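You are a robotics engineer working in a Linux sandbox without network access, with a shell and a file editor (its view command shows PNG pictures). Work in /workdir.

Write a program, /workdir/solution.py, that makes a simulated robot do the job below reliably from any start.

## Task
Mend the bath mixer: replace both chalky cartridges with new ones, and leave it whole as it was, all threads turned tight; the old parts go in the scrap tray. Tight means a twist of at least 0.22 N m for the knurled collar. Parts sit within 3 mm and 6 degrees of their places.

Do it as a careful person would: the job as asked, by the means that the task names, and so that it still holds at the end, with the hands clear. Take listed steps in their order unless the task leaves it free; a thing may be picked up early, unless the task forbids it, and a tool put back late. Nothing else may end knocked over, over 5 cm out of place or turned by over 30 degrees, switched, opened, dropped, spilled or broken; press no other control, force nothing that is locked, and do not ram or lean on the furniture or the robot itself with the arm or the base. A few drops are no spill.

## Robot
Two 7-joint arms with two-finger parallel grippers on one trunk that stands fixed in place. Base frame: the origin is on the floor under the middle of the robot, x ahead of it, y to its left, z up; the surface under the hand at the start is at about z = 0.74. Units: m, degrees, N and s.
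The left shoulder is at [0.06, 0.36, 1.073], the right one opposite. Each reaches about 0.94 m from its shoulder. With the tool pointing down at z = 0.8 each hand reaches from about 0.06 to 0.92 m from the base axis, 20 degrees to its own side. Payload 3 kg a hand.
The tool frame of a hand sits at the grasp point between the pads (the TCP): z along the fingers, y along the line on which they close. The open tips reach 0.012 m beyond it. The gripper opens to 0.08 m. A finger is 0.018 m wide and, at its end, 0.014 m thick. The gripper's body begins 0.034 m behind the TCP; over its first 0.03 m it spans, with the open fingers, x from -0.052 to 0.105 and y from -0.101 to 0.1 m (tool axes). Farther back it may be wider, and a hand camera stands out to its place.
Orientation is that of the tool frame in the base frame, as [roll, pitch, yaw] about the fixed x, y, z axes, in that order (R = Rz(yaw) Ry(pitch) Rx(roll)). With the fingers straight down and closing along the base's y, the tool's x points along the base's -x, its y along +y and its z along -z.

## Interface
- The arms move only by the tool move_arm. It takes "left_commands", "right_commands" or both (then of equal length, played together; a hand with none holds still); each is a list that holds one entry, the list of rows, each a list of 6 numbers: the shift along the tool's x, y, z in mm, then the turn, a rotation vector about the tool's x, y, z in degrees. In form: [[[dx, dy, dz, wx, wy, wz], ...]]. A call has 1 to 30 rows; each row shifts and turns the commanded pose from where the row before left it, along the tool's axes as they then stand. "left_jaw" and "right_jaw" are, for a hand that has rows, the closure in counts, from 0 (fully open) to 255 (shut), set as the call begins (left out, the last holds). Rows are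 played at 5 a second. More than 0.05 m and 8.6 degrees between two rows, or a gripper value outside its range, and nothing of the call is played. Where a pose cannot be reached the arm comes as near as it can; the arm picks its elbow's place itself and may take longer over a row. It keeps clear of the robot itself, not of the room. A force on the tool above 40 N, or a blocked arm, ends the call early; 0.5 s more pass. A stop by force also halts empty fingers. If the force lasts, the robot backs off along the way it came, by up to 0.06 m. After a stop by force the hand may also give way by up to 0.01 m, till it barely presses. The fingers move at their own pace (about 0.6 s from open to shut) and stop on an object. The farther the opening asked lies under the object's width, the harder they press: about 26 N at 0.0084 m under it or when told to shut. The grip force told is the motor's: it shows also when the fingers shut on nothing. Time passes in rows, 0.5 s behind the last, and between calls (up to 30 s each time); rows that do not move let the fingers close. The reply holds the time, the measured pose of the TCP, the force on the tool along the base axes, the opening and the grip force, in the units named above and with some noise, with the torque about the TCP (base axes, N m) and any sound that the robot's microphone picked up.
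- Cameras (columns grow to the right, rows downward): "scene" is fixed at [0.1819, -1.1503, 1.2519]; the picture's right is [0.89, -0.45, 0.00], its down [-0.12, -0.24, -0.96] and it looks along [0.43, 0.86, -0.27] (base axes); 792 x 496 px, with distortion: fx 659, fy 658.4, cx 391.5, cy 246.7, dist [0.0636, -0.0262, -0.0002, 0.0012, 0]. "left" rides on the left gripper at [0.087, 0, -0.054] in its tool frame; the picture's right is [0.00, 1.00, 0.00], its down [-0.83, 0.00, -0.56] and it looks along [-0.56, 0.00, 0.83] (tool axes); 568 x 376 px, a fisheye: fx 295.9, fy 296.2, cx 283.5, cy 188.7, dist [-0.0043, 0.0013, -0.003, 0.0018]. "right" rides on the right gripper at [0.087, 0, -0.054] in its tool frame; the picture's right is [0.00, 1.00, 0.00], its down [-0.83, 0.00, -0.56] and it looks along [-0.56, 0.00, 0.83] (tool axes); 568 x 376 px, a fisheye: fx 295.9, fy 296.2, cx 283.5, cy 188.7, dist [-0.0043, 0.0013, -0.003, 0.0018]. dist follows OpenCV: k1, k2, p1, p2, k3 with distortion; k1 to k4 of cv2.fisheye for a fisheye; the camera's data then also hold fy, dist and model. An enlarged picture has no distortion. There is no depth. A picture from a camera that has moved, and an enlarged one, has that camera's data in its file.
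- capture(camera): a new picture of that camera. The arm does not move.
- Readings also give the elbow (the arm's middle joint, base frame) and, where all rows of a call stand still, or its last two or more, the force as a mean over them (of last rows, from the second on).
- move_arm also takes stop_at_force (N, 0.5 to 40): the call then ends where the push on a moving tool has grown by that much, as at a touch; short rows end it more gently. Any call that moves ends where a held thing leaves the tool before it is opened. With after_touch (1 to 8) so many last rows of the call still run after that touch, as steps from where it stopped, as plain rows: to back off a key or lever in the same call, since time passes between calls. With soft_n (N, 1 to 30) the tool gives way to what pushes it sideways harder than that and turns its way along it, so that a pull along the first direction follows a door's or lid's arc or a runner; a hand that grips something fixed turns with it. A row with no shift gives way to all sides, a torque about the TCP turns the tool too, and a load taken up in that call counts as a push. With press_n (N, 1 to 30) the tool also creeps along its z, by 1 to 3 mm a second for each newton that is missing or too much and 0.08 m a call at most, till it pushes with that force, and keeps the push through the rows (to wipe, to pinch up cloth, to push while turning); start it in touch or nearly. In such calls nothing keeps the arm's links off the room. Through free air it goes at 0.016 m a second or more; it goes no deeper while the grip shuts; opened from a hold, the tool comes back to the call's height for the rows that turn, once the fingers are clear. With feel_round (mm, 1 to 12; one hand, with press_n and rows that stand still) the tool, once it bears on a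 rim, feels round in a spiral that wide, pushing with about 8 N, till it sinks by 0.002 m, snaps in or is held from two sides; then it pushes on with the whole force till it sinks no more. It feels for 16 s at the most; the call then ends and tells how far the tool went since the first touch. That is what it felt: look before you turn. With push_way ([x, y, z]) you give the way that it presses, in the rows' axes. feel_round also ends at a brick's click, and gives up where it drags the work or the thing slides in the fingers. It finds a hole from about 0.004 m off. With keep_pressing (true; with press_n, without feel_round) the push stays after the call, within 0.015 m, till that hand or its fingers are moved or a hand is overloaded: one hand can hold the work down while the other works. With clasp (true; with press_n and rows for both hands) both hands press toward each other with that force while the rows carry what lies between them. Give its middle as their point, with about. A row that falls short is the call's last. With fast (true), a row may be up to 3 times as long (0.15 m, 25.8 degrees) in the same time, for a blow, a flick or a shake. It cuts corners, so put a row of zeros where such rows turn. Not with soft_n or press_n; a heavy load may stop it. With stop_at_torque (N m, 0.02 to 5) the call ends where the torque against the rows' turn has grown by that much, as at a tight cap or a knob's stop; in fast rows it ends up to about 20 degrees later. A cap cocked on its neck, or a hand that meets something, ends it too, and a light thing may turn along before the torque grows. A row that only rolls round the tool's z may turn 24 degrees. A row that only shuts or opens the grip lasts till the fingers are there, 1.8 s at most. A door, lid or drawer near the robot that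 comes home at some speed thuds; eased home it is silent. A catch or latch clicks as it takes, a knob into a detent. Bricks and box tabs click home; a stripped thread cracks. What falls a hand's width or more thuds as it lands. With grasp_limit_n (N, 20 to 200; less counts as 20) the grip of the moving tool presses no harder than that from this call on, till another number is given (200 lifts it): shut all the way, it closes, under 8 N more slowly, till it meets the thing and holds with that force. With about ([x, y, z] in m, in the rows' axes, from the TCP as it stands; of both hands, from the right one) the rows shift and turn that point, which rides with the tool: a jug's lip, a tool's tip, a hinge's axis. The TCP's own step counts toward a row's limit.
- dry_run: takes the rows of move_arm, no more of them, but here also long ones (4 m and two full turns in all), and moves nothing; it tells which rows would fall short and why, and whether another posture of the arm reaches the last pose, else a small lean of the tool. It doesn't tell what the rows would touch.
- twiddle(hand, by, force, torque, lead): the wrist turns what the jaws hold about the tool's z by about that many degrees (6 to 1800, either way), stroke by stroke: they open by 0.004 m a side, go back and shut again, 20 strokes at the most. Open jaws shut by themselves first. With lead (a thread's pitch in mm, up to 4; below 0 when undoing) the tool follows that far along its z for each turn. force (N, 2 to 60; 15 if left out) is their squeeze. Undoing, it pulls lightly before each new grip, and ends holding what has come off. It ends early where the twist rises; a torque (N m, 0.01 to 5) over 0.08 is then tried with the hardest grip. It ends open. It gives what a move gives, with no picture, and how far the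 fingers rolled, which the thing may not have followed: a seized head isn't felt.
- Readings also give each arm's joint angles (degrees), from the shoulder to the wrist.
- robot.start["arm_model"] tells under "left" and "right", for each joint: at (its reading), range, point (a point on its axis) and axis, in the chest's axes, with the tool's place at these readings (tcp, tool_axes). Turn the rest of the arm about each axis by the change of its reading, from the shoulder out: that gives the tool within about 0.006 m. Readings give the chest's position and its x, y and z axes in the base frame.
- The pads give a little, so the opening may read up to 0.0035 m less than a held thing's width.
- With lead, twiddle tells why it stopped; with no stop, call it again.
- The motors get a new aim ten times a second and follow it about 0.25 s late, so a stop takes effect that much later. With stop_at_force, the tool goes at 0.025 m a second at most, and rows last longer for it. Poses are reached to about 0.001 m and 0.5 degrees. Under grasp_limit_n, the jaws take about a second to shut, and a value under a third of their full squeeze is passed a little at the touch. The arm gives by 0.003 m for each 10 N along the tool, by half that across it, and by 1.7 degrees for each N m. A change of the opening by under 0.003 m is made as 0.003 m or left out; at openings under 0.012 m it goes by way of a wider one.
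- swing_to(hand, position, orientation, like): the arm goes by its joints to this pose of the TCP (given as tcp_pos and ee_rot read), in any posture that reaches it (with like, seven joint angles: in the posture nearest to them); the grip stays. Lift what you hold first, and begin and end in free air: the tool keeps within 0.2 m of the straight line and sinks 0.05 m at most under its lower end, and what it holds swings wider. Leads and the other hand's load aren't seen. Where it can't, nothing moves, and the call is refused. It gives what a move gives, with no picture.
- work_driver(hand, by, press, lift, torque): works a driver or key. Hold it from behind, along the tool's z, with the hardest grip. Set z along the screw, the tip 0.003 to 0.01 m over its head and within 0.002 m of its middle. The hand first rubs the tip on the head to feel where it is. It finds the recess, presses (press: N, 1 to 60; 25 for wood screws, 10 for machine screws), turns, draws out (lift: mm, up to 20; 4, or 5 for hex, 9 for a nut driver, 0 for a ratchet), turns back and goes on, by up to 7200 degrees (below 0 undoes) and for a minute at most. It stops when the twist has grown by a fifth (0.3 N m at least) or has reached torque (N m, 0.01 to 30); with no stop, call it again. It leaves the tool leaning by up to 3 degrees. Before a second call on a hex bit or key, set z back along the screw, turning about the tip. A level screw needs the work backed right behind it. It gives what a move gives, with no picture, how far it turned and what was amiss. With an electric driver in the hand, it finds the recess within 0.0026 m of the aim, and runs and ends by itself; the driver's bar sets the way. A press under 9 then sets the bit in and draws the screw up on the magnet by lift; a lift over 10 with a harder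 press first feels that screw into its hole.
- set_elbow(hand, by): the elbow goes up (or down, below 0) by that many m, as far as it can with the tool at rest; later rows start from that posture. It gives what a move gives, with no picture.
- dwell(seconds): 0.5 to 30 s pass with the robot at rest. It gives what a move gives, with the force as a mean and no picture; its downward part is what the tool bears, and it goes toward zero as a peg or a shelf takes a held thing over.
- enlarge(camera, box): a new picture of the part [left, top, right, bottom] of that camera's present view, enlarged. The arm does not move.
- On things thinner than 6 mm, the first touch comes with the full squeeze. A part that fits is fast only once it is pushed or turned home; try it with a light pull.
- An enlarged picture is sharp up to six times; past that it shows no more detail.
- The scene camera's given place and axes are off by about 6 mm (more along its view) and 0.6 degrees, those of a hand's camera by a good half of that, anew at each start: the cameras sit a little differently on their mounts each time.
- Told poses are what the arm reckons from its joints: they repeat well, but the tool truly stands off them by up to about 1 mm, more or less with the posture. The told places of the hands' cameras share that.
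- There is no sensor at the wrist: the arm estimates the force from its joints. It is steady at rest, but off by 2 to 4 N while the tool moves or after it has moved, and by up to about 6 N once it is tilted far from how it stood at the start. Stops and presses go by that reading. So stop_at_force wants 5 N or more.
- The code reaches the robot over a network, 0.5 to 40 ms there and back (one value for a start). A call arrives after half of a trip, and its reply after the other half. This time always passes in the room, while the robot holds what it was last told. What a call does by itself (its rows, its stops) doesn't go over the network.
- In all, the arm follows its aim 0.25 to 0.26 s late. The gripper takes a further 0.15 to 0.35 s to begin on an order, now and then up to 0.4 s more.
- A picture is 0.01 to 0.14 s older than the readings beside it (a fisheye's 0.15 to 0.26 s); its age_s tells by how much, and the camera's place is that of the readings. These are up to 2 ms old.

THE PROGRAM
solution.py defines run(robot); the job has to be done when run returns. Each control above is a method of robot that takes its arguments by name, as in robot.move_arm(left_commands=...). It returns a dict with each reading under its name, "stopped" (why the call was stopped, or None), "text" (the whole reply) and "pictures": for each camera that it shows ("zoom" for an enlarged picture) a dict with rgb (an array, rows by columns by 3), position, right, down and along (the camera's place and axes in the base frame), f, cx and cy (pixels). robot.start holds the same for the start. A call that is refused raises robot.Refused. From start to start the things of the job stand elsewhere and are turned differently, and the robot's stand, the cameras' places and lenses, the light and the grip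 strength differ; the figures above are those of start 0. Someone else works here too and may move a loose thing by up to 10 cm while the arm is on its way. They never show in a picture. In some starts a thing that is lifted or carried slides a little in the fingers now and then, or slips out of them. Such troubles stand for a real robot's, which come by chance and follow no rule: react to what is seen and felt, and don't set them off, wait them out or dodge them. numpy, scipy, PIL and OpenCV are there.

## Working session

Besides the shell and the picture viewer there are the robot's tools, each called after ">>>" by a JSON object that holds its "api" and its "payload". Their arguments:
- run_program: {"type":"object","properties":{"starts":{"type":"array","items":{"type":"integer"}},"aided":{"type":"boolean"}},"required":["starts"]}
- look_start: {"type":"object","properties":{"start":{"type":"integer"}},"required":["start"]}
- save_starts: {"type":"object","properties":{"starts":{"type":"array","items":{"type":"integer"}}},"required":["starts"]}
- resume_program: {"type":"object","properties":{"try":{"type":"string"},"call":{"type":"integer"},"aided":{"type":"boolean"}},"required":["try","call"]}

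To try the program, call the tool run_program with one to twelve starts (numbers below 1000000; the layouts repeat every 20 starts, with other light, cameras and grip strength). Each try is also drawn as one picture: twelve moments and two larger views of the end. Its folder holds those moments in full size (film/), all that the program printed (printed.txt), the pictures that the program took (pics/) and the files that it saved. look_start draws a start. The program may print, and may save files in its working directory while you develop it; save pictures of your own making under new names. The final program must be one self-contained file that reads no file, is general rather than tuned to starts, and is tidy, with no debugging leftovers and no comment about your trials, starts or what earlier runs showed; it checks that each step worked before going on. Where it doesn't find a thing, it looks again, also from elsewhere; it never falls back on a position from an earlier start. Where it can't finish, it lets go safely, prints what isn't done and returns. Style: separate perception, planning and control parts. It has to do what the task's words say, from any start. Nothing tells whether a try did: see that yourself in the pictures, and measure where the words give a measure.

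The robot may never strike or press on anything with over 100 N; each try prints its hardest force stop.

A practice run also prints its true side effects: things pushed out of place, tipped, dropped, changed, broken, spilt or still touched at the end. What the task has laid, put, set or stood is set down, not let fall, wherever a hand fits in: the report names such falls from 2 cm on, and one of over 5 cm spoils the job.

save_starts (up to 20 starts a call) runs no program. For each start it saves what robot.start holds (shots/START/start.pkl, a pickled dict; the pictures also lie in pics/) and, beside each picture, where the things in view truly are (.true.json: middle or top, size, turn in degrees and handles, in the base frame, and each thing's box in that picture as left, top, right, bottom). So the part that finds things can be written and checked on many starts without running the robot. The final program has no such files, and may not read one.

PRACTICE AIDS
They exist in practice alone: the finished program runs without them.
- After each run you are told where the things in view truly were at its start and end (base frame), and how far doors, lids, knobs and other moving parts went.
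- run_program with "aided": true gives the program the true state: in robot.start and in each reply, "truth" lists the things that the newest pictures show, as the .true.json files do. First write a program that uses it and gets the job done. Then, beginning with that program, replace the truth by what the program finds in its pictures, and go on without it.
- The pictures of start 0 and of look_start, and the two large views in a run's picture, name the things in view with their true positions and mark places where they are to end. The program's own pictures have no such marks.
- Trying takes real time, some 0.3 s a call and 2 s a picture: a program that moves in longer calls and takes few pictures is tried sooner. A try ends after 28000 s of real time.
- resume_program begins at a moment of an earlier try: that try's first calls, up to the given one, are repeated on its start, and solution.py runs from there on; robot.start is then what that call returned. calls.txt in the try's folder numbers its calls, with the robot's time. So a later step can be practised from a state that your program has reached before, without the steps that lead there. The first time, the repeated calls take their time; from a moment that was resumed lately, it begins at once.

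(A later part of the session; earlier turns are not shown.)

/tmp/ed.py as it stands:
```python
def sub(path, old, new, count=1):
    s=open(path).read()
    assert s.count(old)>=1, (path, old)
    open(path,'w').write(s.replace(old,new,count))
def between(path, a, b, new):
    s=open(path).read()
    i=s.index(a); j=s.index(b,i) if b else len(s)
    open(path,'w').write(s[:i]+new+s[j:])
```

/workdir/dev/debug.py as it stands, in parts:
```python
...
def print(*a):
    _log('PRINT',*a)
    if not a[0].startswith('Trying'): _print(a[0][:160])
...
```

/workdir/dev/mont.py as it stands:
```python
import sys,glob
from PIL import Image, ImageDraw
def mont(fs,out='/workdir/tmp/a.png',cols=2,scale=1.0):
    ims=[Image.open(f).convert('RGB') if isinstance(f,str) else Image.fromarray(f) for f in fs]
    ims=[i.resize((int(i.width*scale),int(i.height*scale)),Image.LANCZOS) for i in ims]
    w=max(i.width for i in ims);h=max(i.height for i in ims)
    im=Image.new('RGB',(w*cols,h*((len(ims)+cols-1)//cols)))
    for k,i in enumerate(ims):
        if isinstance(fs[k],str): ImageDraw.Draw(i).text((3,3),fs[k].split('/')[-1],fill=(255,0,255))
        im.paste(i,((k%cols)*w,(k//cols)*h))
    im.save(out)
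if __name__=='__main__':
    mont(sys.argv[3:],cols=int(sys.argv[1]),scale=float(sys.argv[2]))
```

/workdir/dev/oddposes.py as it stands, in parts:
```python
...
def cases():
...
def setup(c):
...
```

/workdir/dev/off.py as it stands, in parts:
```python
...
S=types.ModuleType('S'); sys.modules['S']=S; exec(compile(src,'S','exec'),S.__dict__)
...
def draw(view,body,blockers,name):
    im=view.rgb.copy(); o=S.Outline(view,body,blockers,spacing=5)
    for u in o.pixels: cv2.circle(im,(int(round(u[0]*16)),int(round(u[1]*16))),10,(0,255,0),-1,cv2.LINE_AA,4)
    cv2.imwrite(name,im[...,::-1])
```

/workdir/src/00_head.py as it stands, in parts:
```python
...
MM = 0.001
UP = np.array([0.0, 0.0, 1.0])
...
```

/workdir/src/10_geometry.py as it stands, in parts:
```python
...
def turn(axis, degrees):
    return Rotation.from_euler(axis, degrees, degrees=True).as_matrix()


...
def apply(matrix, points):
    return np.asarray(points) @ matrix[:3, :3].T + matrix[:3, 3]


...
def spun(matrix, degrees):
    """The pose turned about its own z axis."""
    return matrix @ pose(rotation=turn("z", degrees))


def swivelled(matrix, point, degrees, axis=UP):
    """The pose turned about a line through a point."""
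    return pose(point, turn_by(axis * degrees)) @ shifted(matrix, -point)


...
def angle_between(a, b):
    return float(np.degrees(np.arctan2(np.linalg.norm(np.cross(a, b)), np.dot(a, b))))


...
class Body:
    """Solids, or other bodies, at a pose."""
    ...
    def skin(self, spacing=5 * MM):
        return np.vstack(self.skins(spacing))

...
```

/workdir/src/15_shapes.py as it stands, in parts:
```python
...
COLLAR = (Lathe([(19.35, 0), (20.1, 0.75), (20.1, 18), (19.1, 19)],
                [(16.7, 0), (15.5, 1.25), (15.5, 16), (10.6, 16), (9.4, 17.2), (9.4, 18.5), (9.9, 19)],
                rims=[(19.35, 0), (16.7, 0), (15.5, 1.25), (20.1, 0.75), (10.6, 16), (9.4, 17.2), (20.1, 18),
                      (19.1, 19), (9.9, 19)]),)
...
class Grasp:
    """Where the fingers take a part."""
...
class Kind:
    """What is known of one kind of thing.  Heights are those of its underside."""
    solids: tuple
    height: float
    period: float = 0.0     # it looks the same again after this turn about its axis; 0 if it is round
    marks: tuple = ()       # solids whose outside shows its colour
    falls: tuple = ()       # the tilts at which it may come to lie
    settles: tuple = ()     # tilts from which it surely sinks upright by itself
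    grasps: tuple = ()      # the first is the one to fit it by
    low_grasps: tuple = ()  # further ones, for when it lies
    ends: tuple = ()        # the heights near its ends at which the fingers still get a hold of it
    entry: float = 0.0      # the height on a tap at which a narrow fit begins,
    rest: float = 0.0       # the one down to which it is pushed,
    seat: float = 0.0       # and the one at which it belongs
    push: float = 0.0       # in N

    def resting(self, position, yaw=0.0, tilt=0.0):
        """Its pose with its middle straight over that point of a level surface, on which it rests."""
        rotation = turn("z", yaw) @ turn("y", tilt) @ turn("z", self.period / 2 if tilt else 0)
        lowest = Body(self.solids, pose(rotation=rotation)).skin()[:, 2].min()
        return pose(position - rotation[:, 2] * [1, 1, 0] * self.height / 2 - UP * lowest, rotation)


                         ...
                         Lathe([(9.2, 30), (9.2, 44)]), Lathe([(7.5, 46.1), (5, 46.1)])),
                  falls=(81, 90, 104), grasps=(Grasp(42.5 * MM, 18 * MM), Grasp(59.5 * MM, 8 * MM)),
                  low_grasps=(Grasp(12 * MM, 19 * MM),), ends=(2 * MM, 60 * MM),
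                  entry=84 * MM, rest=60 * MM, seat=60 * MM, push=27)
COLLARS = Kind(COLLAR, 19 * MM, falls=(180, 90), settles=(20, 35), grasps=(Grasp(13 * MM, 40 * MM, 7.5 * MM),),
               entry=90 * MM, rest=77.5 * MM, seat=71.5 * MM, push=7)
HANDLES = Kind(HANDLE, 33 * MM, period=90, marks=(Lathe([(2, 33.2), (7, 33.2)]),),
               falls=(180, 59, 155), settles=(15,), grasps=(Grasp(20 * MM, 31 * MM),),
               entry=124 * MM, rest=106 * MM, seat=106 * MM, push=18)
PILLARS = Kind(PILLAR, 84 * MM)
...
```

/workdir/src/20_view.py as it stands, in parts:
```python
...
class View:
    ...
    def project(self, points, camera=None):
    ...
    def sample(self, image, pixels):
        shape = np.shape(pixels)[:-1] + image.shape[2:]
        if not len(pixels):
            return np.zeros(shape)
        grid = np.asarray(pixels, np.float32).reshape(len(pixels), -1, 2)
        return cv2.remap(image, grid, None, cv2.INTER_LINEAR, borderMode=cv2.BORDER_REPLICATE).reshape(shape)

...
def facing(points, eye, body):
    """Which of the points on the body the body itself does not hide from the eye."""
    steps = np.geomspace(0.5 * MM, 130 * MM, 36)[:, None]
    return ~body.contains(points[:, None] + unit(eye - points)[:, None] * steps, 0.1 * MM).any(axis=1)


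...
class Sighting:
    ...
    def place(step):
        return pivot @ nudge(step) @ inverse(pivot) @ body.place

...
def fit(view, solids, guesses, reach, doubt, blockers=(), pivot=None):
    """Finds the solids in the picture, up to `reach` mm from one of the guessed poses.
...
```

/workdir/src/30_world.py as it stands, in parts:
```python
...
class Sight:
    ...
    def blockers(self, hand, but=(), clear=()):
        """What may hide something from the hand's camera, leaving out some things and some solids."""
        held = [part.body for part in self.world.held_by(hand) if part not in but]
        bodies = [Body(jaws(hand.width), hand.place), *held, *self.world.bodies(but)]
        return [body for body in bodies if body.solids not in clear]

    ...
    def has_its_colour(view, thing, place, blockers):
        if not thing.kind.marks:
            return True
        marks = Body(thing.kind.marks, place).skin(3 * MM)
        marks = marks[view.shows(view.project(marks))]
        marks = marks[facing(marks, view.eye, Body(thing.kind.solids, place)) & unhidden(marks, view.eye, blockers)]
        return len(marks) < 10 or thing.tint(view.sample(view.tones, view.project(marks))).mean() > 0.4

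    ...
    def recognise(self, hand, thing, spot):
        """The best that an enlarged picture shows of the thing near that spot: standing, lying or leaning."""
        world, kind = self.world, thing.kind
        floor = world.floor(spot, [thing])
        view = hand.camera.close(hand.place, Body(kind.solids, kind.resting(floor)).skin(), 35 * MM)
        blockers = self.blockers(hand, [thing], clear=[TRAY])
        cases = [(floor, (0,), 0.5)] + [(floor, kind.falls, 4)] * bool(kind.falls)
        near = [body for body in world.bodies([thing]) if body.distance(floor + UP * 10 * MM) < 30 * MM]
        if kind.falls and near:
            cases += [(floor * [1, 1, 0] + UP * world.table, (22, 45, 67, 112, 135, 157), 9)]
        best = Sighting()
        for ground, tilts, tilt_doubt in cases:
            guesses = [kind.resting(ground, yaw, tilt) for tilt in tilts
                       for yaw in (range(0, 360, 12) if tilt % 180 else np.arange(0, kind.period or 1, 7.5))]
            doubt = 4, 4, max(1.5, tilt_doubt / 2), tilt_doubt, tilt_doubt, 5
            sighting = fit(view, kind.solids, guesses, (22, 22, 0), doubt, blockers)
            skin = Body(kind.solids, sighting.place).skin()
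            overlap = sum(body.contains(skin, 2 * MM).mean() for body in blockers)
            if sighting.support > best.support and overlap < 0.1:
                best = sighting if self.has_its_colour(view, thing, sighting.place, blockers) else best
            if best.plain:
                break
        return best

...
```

```bash
cd /workdir && cat > /tmp/odd.py <<'EOF'
import sys,time,pickle; sys.path.insert(0,'/workdir/dev')
from oddposes import *
out=[]
for c in cases():
    if len(sys.argv)>2 and sys.argv[2] not in c[2]: continue
    job,h,v,thing,spot=setup(c); t=time.process_time()
    s=job.sight.recognise(h,thing,spot)
    ok=s.place is not None
    print(c[0],c[1],c[2],f"was {c[5]:.2f} tilt {c[4]:.0f} | now {s.support:.2f}",f"tilt {S.angle_between(s.place[:3,2],S.UP):.0f} d {np.linalg.norm(s.place[:3,3]-c[3])*1000:.1f}" if ok else '',f"{time.process_time()-t:.1f}s",flush=True)
EOF
python3 /tmp/odd.py base > tmp/odd_base.txt; cat tmp/odd_base.txt
```

```text
026_start1 290 old hot cartridge was 0.68 tilt 81 | now 0.67 tilt 81 d 0.5 4.3s
026_start13 336 new cartridge was 0.68 tilt 80 | now 0.69 tilt 81 d 0.2 3.7s
026_start13 1255 cold handle was 0.62 tilt 62 | now 0.62 tilt 62 d 0.2 4.3s
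026_start13 1272 cold handle was 0.58 tilt 62 | now 0.58 tilt 62 d 0.2 4.4s
026_start14 310 old cold cartridge was 0.65 tilt 81 | now 0.65 tilt 81 d 3.6 3.6s
026_start14 391 old cold cartridge was 0.67 tilt 81 | now 0.67 tilt 81 d 0.2 5.1s
026_start15 556 hot handle was 0.60 tilt 61 | now 0.61 tilt 61 d 1.6 4.5s
026_start15 603 cold handle was 0.67 tilt 62 | now 0.52 tilt 61 d 1.2 4.8s
026_start15 619 cold handle was 0.61 tilt 61 | now 0.49 tilt 60 d 1.4 4.9s
026_start15 650 cold handle was 0.68 tilt 61 | now 0.51 tilt 61 d 1.6 4.4s
026_start18 665 hot handle was 0.72 tilt 62 | now 0.72 tilt 62 d 0.1 2.5s
026_start18 694 hot handle was 0.71 tilt 61 | now 0.70 tilt 61 d 0.2 4.8s
026_start18 891 cold collar was 0.60 tilt 88 | now 0.00  4.4s
029_start2 307 hot collar was 0.58 tilt 21 | now 0.28 tilt 0 d 139.1 4.4s
029_start4 1915 old cold cartridge was 0.61 tilt 80 | now 0.60 tilt 80 d 6.3 4.2s
029_start4 1976 old cold cartridge was 0.68 tilt 80 | now 0.68 tilt 80 d 0.0 4.6s
029_start4 2003 old cold cartridge was 0.70 tilt 80 | now 0.70 tilt 80 d 0.1 5.1s
029_start4 2445 cold handle was 0.69 tilt 62 | now 0.68 tilt 62 d 0.5 4.6s
034_start46 455 hot handle was 0.25 tilt 58 | now 0.27 tilt 154 d 33.8 3.6s
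034_start46 510 hot handle was 0.25 tilt 57 | now 0.32 tilt 57 d 6.4 3.8s
034_start46 521 hot handle was 0.27 tilt 58 | now 0.27 tilt 59 d 6.6 3.5s
034_start46 527 hot handle was 0.24 tilt 58 | now 0.27 tilt 59 d 2.0 3.8s
034_start46 539 hot handle was 0.31 tilt 59 | now 0.31 tilt 57 d 3.4 3.9s
034_start46 550 hot handle was 0.29 tilt 57 | now 0.00  1.8s
034_start46 572 hot handle was 0.26 tilt 60 | now 0.27 tilt 58 d 3.5 4.0s
034_start46 579 hot handle was 0.31 tilt 55 | now 0.00  2.0s
034_start46 654 hot handle was 0.25 tilt 58 | now 0.28 tilt 58 d 6.6 4.0s
034_start46 671 hot handle was 0.25 tilt 60 | now 0.28 tilt 59 d 2.3 3.8s
034_start46 722 hot handle was 0.29 tilt 58 | now 0.00  2.0s
034_start47 138 cold handle was 0.61 tilt 62 | now 0.61 tilt 63 d 9.4 4.2s
034_start47 164 hot handle was 0.61 tilt 63 | now 0.56 tilt 63 d 8.3 3.8s
034_start50 254 old cold cartridge was 0.70 tilt 81 | now 0.70 tilt 81 d 0.1 4.9s
034_start50 275 old cold cartridge was 0.69 tilt 81 | now 0.57 tilt 81 d 0.6 4.8s
034_start50 310 old cold cartridge was 0.71 tilt 81 | now 0.70 tilt 81 d 0.2 5.2s
034_start50 332 old hot cartridge was 0.62 tilt 82 | now 0.62 tilt 82 d 0.0 4.3s
034_start50 359 old hot cartridge was 0.69 tilt 80 | now 0.69 tilt 80 d 0.1 5.0s
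034_start50 648 hot handle was 0.60 tilt 62 | now 0.00  4.0s
034_start50 681 hot handle was 0.69 tilt 61 | now 0.69 tilt 61 d 2.2 4.4s
034_start50 803 cold handle was 0.67 tilt 62 | now 0.51 tilt 62 d 0.3 4.5s
034_start51 284 old cold cartridge was 0.71 tilt 105 | now 0.75 tilt 105 d 0.3 4.7s
034_start51 322 old cold cartridge was 0.67 tilt 81 | now 0.64 tilt 81 d 1.6 5.3s
034_start51 459 new cartridge was 0.64 tilt 81 | now 0.21 tilt 0 d 31.5 13.7s
```

```bash
cd /workdir && cat > /tmp/e1.py <<'EOF'
import sys; sys.path.insert(0,'/tmp')
from ed import *
p='src/15_shapes.py'
sub(p,"    falls: tuple = ()       # the tilts at which it may come to lie\n","    falls: tuple = ()       # the ways in which it may come to lie: a tilt, and a turn about its axis\n")
sub(p,"def resting(self, position, yaw=0.0, tilt=0.0):","def resting(self, position, yaw=0.0, tilt=0.0, spin=0.0):")
sub(p,'turn("z", self.period / 2 if tilt else 0)','turn("z", spin)')
sub(p,"falls=(81, 90, 104), grasps=(Grasp(42.5 * MM, 18 * MM), Grasp(59.5 * MM, 8 * MM)),","falls=((81, 0), (90, 0), (104, 0)), grasps=(Grasp(42.5 * MM, 18 * MM), Grasp(59.5 * MM, 8 * MM)),")
sub(p,"COLLARS = Kind(COLLAR, 19 * MM, falls=(180, 90), settles=(20, 35), grasps=(Grasp(13 * MM, 40 * MM, 7.5 * MM),),\n               entry=",
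      "COLLARS = Kind(COLLAR, 19 * MM, falls=((180, 0), (90, 0)), settles=(20, 35),\n               grasps=(Grasp(13 * MM, 40 * MM, 7.5 * MM),), entry=")
sub(p,"               falls=(180, 59, 155), settles=(15,), grasps=(Grasp(20 * MM, 31 * MM),),\n               entry=",
      "               falls=((180, 0), (62, 45), (53, 27), (53, 63), (49, 9), (49, 81), (155, 45)), settles=(15,),\n               grasps=(Grasp(20 * MM, 31 * MM),), entry=")
p='src/30_world.py'
sub(p,"cases = [(floor, (0,), 0.5)]","cases = [(floor, [(0, 0)], 0.5)]")
sub(p,"            cases += [(floor * [1, 1, 0] + UP * world.table, (22, 45, 67, 112, 135, 157), 9)]\n",
"""            leans = [(tilt, kind.period / 2) for tilt in (22, 45, 67, 112, 135, 157)]
            cases += [(floor * [1, 1, 0] + UP * world.table, leans, 9)]
""")
sub(p,"for ground, tilts, tilt_doubt in cases:","for ground, ways, tilt_doubt in cases:")
sub(p,"kind.resting(ground, yaw, tilt) for tilt in tilts","kind.resting(ground, yaw, tilt, spin) for tilt, spin in ways")
EOF
python3 /tmp/e1.py && python3 /tmp/odd.py x handle
```

```text
026_start13 1255 cold handle was 0.62 tilt 62 | now 0.62 tilt 62 d 0.1 10.4s
026_start13 1272 cold handle was 0.58 tilt 62 | now 0.59 tilt 62 d 0.2 10.1s
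026_start15 556 hot handle was 0.60 tilt 61 | now 0.61 tilt 61 d 1.6 9.5s
026_start15 603 cold handle was 0.67 tilt 62 | now 0.58 tilt 62 d 0.6 9.7s
026_start15 619 cold handle was 0.61 tilt 61 | now 0.48 tilt 60 d 1.8 9.6s
026_start15 650 cold handle was 0.68 tilt 61 | now 0.51 tilt 61 d 1.6 9.2s
026_start18 665 hot handle was 0.72 tilt 62 | now 0.72 tilt 63 d 0.1 5.3s
026_start18 694 hot handle was 0.71 tilt 61 | now 0.70 tilt 61 d 0.1 9.9s
029_start4 2445 cold handle was 0.69 tilt 62 | now 0.66 tilt 62 d 0.7 9.6s
034_start46 455 hot handle was 0.25 tilt 58 | now 0.56 tilt 48 d 2.3 7.6s
034_start46 510 hot handle was 0.25 tilt 57 | now 0.54 tilt 48 d 5.8 7.9s
034_start46 521 hot handle was 0.27 tilt 58 | now 0.52 tilt 49 d 2.6 7.4s
034_start46 527 hot handle was 0.24 tilt 58 | now 0.49 tilt 48 d 6.7 7.7s
034_start46 539 hot handle was 0.31 tilt 59 | now 0.55 tilt 48 d 4.6 8.4s
034_start46 550 hot handle was 0.29 tilt 57 | now 0.00  3.7s
034_start46 572 hot handle was 0.26 tilt 60 | now 0.54 tilt 48 d 1.9 8.2s
034_start46 579 hot handle was 0.31 tilt 55 | now 0.00  3.8s
034_start46 654 hot handle was 0.25 tilt 58 | now 0.55 tilt 48 d 5.6 8.0s
034_start46 671 hot handle was 0.25 tilt 60 | now 0.48 tilt 48 d 7.5 7.8s
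034_start46 722 hot handle was 0.29 tilt 58 | now 0.24 tilt 65 d 38.9 4.0s
034_start47 138 cold handle was 0.61 tilt 62 | now 0.61 tilt 63 d 9.4 8.2s
034_start47 164 hot handle was 0.61 tilt 63 | now 0.61 tilt 63 d 8.4 7.6s
034_start50 648 hot handle was 0.60 tilt 62 | now 0.00  8.1s
034_start50 681 hot handle was 0.69 tilt 61 | now 0.69 tilt 61 d 2.2 9.1s
034_start50 803 cold handle was 0.67 tilt 62 | now 0.67 tilt 62 d 0.1 8.8s
```

```bash
cd /workdir && cat > /tmp/odd2.py <<'EOF'
import sys,time,pickle; sys.path.insert(0,'/workdir/dev')
from oddposes import *
cs=[c for c in cases() if (c[0],c[1]) in [('026_start15',603),('026_start15',619),('026_start15',650),('034_start46',510),('034_start46',527),('034_start46',671),('034_start50',275),('034_start50',648),('034_start51',459),('026_start18',891)]]
for i,c in enumerate(cs):
    job,h,v,thing,spot=setup(c); t=time.process_time()
    s=job.sight.recognise(h,thing,spot)
    bl=job.sight.blockers(h,[thing],clear=[S.TRAY])
    if s.place is None:
        print(c,'none'); cv2.imwrite(f'tmp/o{i}.png',v.rgb[...,::-1]); continue
    draw(v,S.Body(thing.kind.solids,s.place),bl,f'tmp/o{i}.png')
    r=[s.support]
    for _ in range(3):
        mid=S.apply(s.place,S.UP*thing.kind.height/2)
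        g=[S.swivelled(S.spun(s.place,a),mid,b) for a in ((-12,-6,0,6,12) if thing.kind.period else (0,)) for b in (-8,-4,0,4,8)]
        s2=S.fit(v,thing.kind.solids,g,(3,3,0),(2,2,1.5,4,4,4),bl); r.append(s2.support)
        if s2.support>s.support: s=s2
    print(c[:3],f'{c[5]:.2f}',np.round(r,2))
EOF
python3 /tmp/odd2.py; python3 dev/mont.py 5 0.8 tmp/o?.png
```

```text
('026_start15', 603, 'cold handle') 0.67 [0.58 0.67 0.67 0.67]
('026_start15', 619, 'cold handle') 0.61 [0.48 0.62 0.62 0.62]
('026_start15', 650, 'cold handle') 0.68 [0.51 0.67 0.67 0.67]
('026_start18', 891, 'cold collar', array([ 0.6287, -0.1207,  0.7602]), 87.8, 0.6) none
('034_start46', 510, 'hot handle') 0.25 [0.54 0.58 0.58 0.58]
('034_start46', 527, 'hot handle') 0.24 [0.49 0.61 0.61 0.61]
('034_start46', 671, 'hot handle') 0.25 [0.48 0.6  0.6  0.6 ]
('034_start50', 275, 'old cold cartridge') 0.69 [0.57 0.7  0.7  0.7 ]
('034_start50', 648, 'hot handle', array([0.5795, 0.1181, 0.7486]), 62.3, 0.6) none
('034_start51', 459, 'new cartridge') 0.64 [0.21 0.25 0.25 0.25]
```

View /workdir/tmp/a.png

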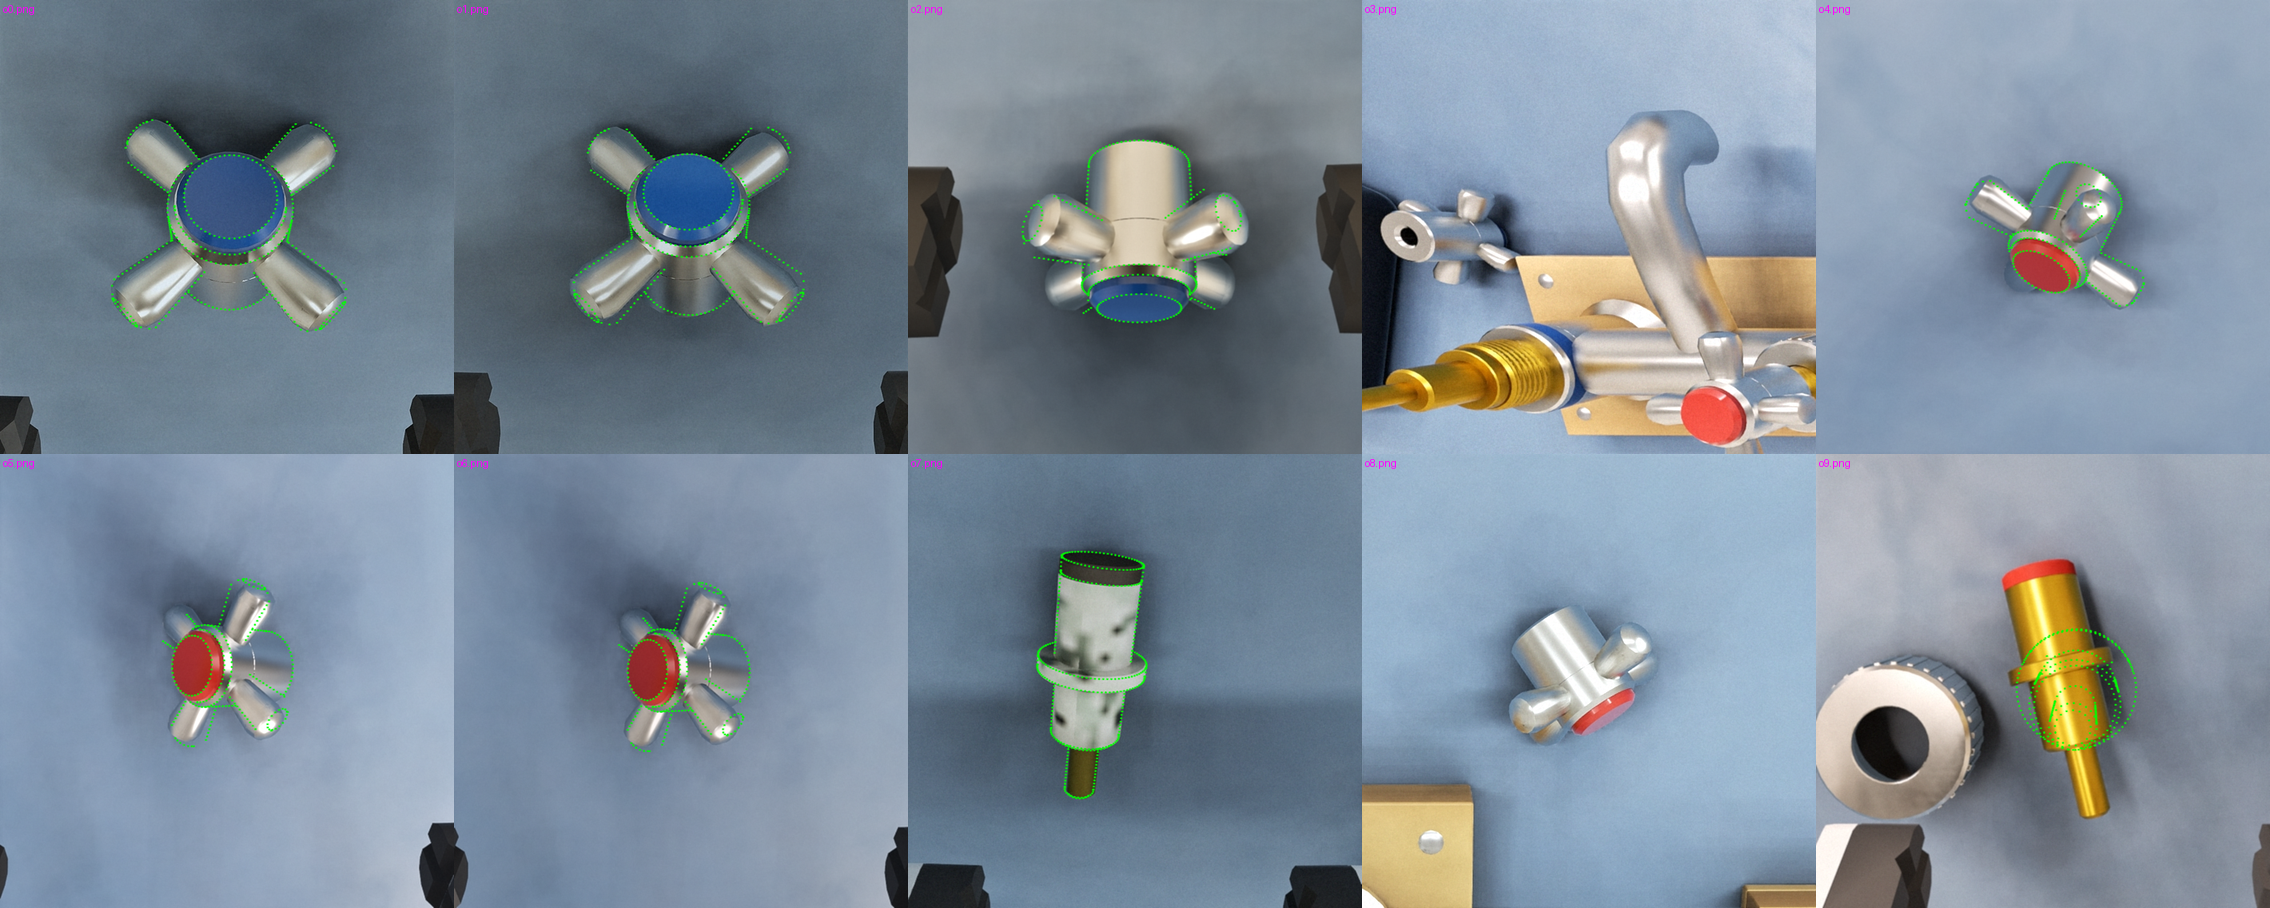

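```bash
cd /workdir && cat > /tmp/odd3.py <<'EOF'
import sys,time,pickle; sys.path.insert(0,'/workdir/dev')
from oddposes import *
cs=[c for c in cases() if (c[0],c[1]) in [('026_start15',603),('026_start15',619),('026_start15',650),('034_start46',510),('034_start46',527),('034_start46',671),('034_start50',275),('034_start50',648),('034_start51',459)]]
_fit=S.fit
for i,c in enumerate(cs):
    job,h,v,thing,spot=setup(c); got=[]
    def f(*a,**k):
        s=_fit(*a,**k); got.append(s); return s
    S.fit=f
    s=job.sight.recognise(h,thing,spot); S.fit=_fit
    bl=job.sight.blockers(h,[thing],clear=[S.TRAY])
    s=max(got,key=lambda s:s.support)
    mid=S.apply(s.place,S.UP*thing.kind.height/2); r=[s.support]
    for spins,yaws,reach in (((0,),(0,),(3,3,0)),((0,),(-8,-4,0,4,8),(3,3,0)),((-9,0,9),(-5,0,5),(3,3,0)),((-12,-6,0,6,12),(-8,-4,0,4,8),(3,3,0))):
        g=[S.swivelled(S.spun(s.place,a),mid,b) for a in spins for b in yaws]
        r.append(S.fit(v,thing.kind.solids,g,reach,(4,4,2,4,4,5),bl).support)
    print(c[:3],f'{c[5]:.2f}',np.round(r,2),[round(g.support,2) for g in got],job.sight.has_its_colour(v,thing,s.place,bl))
EOF
python3 /tmp/odd3.py
```

```text
('026_start15', 603, 'cold handle') 0.67 [0.58 0.67 0.67 0.67 0.67] [0.2, 0.58] True
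('026_start15', 619, 'cold handle') 0.61 [0.48 0.59 0.62 0.62 0.62] [0.25, 0.48] True
('026_start15', 650, 'cold handle') 0.68 [0.51 0.52 0.67 0.67 0.67] [0.16, 0.51] True
('034_start46', 510, 'hot handle') 0.25 [0.54 0.54 0.54 0.58 0.58] [0.21, 0.54] True
('034_start46', 527, 'hot handle') 0.24 [0.49 0.49 0.6  0.61 0.61] [0.27, 0.49] True
('034_start46', 671, 'hot handle') 0.25 [0.48 0.48 0.52 0.6  0.6 ] [0.27, 0.48] True
('034_start50', 275, 'old cold cartridge') 0.69 [0.57 0.7  0.7  0.71 0.71] [0.17, 0.57] True
('034_start50', 648, 'hot handle') 0.60 [0.59 0.6  0.6  0.6  0.6 ] [0.17, 0.59] False
('034_start51', 459, 'new cartridge') 0.64 [0.3  0.3  0.3  0.3  0.32] [0.21, 0.26, 0.3] False
```

```bash
cd /workdir && cat > /tmp/odd4.py <<'EOF'
import sys,time,pickle; sys.path.insert(0,'/workdir/dev')
from oddposes import *
cs=[c for c in cases() if (c[0],c[1]) in [('034_start50',648),('034_start51',459)]]
_fit=S.fit
for i,c in enumerate(cs):
    job,h,v,thing,spot=setup(c); got=[]
    def f(*a,**k):
        s=_fit(*a,**k); got.append(s); return s
    S.fit=f
    s=job.sight.recognise(h,thing,spot); S.fit=_fit
    bl=job.sight.blockers(h,[thing],clear=[S.TRAY])
    s=max(got,key=lambda s:s.support)
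    print(c,spot,[(t.name,t.middle) for t in job.world.parts if not t.lost and np.linalg.norm(t.middle-spot)<0.08])
    marks = S.Body(thing.kind.marks, s.place).skin(3 * S.MM)
    marks = marks[S.facing(marks, v.eye, S.Body(thing.kind.solids, s.place))]
    print(v.sample(v.tones,v.project(marks))[:20].round(2).tolist(), S.angle_between(s.place[:3,2],v.eye-s.place[:3,3]))
    draw(v,S.Body(thing.kind.solids,s.place),bl,f'tmp/o{i}.png')
EOF
python3 /tmp/odd4.py; grep -n "^\[4[45][0-9] " runs/034_start51/log.txt | cut -c1-200; python3 dev/mont.py 2 1.2 tmp/o[01].png
```

```text
('034_start50', 648, 'hot handle', array([0.5795, 0.1181, 0.7486]), 62.3, 0.6) [0.595  0.1287 0.755 ] []
[[0.2800000011920929, 0.17000000178813934, 4.949999809265137], [0.25, 0.1599999964237213, 4.96999979019165], [0.2800000011920929, 0.15000000596046448, 4.960000038146973], [0.2199999988079071, 0.1599999964237213, 4.980000019073486], [0.2800000011920929, 0.14000000059604645, 4.96999979019165], [0.25, 0.1599999964237213, 4.960000038146973], [0.25, 0.15000000596046448, 4.980000019073486], [0.23999999463558197, 0.1599999964237213, 4.949999809265137], [0.23999999463558197, 0.15000000596046448, 4.980000019073486], [0.23999999463558197, 0.1599999964237213, 4.96999979019165], [0.12999999523162842, 0.1599999964237213, 5.0], [0.27000001072883606, 0.15000000596046448, 4.980000019073486], [0.23999999463558197, 0.1599999964237213, 4.96999979019165], [0.23000000417232513, 0.15000000596046448, 4.980000019073486], [0.23999999463558197, 0.17000000178813934, 4.960000038146973], [0.23999999463558197, 0.15000000596046448, 4.980000019073486], [0.20999999344348907, 0.1599999964237213, 4.96999979019165], [0.23999999463558197, 0.1599999964237213, 4.980000019073486], [0.23000000417232513, 0.1599999964237213, 4.96999979019165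], [0.23000000417232513, 0.15000000596046448, 4.989999771118164]] 75.31078759421341
('034_start51', 459, 'new cartridge', array([0.5307, 0.0836, 0.7495]), 81.3, 0.64) [0.521  0.0572 0.755 ] [('hot collar', array([0.4788, 0.0593, 0.7495]))]
[[0.07999999821186066, -0.07000000029802322, 5.159999847412109], [0.10999999940395355, -0.10999999940395355, 4.940000057220459], [0.10999999940395355, -0.10999999940395355, 4.929999828338623], [0.10999999940395355, -0.10999999940395355, 4.949999809265137], [0.10999999940395355, -0.10000000149011612, 4.940000057220459], [0.10000000149011612, -0.10000000149011612, 4.960000038146973], [0.10000000149011612, -0.10000000149011612, 4.949999809265137], [-0.019999999552965164, 0.029999999329447746, 4.199999809265137], [0.029999999329447746, -0.019999999552965164, 4.989999771118164], [0.05000000074505806, -0.03999999910593033, 5.360000133514404], [0.10000000149011612, -0.10000000149011612, 5.010000228881836], [0.10999999940395355, -0.10000000149011612, 4.929999828338623], [0.10999999940395355, -0.10999999940395355, 4.909999847412109], [0.11999999731779099, -0.10999999940395355, 4.900000095367432], [0.10000000149011612, -0.10000000149011612, 5.0], [0.09000000357627869, -0.10000000149011612, 5.0], [0.10000000149011612, -0.09000000357627869, 5.0], [0.09000000357627869, -0.10000000149011612, 4.980000019073486], [0.10000000149011612, -0.10999999940395355, 4.940000057220459], [0.10000000149011612, -0.10000000149011612, 4.909999847412109]] 158.29207481918993
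323:[440 t992]   fit183 recognise cold collar sup 0.66 [ 0.5008 -0.0613  0.7385] tilt 0.1 yaw 0 moved [-0.6  4.  -1.5] err [-0.2 -1.4 -2. ] 0.4s
324:[440 t992]    lost ['new cartridge'] strays [array([0.5236, 0.0582])] leaflet True
325:[445 t1045] take_stock ['right']
326:[447 t1045]   fit184 recognise new cartridge sup 0.22 [0.5259 0.0591 0.7396] tilt 0.4 yaw -0 moved [-0.7  4.9 -0.4] err  0.4s
327:[447 t1045]   fit185 recognise new cartridge sup 0.48 [0.5304 0.0863 0.7483] tilt 81.0 yaw -98 moved [ 0.5  0.7 -1.2] err [-0.3  2.2 -1.7] 3.0s
328:[447 t1045]   fit186 recognise new cartridge sup 0.31 [0.5214 0.0371 0.798 ] tilt 156.1 yaw -97 moved [-3.9 -4.6 -2.1] err  5.2s
329:[448 t1045]   fit187 recognise new cartridge sup 0.19 [0.6649 0.2198 0.7577] tilt 0.1 yaw 0 moved [-12.2 -22.2  -0.3] err  0.3s
330:[448 t1045]   fit188 recognise new cartridge sup 0.24 [0.6605 0.2079 0.7776] tilt 105.4 yaw -97 moved [-13.4  -3.1  -0.1] err  1.8s
331:[448 t1045]   fit189 recognise new cartridge sup 0.29 [0.6686 0.2406 0.7673] tilt 111.4 yaw -151 moved [15.5 16.1 -0. ] err  3.2s
332:[449 t1045]   fit190 recognise new cartridge sup 0.23 [0.665  0.2689 0.7578] tilt 0.1 yaw -0 moved [-12.3 -26.1  -0.2] err  0.3s
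333:[449 t1045]   fit191 recognise new cartridge sup 0.28 [0.6607 0.2829 0.778 ] tilt 105.5 yaw -96 moved [-13.4  18.8   0.3] err  1.3s
334:[449 t1045]   fit192 recognise new cartridge sup 0.29 [0.6833 0.2512 0.7679] tilt 113.2 yaw -126 moved [ 20.8 -18.2   0.6] err  2.2s
335:[449 t1045]    lost [] strays [] leaflet True
336:[449 t1045] plan ['new cartridge']
337:[452 t1068]    -> left [0.5199 0.0285 0.7589] yaw -115 lean 30 0.059500000000000004 0.018 None
338:[452 t1068] pick ['new cartridge']
339:[455 t1076] take_stock ['left']
340:[456 t1076]    lost [] strays [] leaflet True
341:[457 t1076]   fit193 check hot collar sup 0.66 [0.4794 0.0602 0.7388] tilt 0.2 yaw 0 moved [ 0.5  0.8 -1.2] err [ 0.4  0.1 -1.7] 0.6s
342:[459 t1080]   fit194 check new cartridge sup 0.64 [0.5307 0.0836 0.7495] tilt 81.3 yaw -97 moved [ 0.3 -2.6 -0.1] err [-0.7 -0.4 -0.7] 1.1s
```

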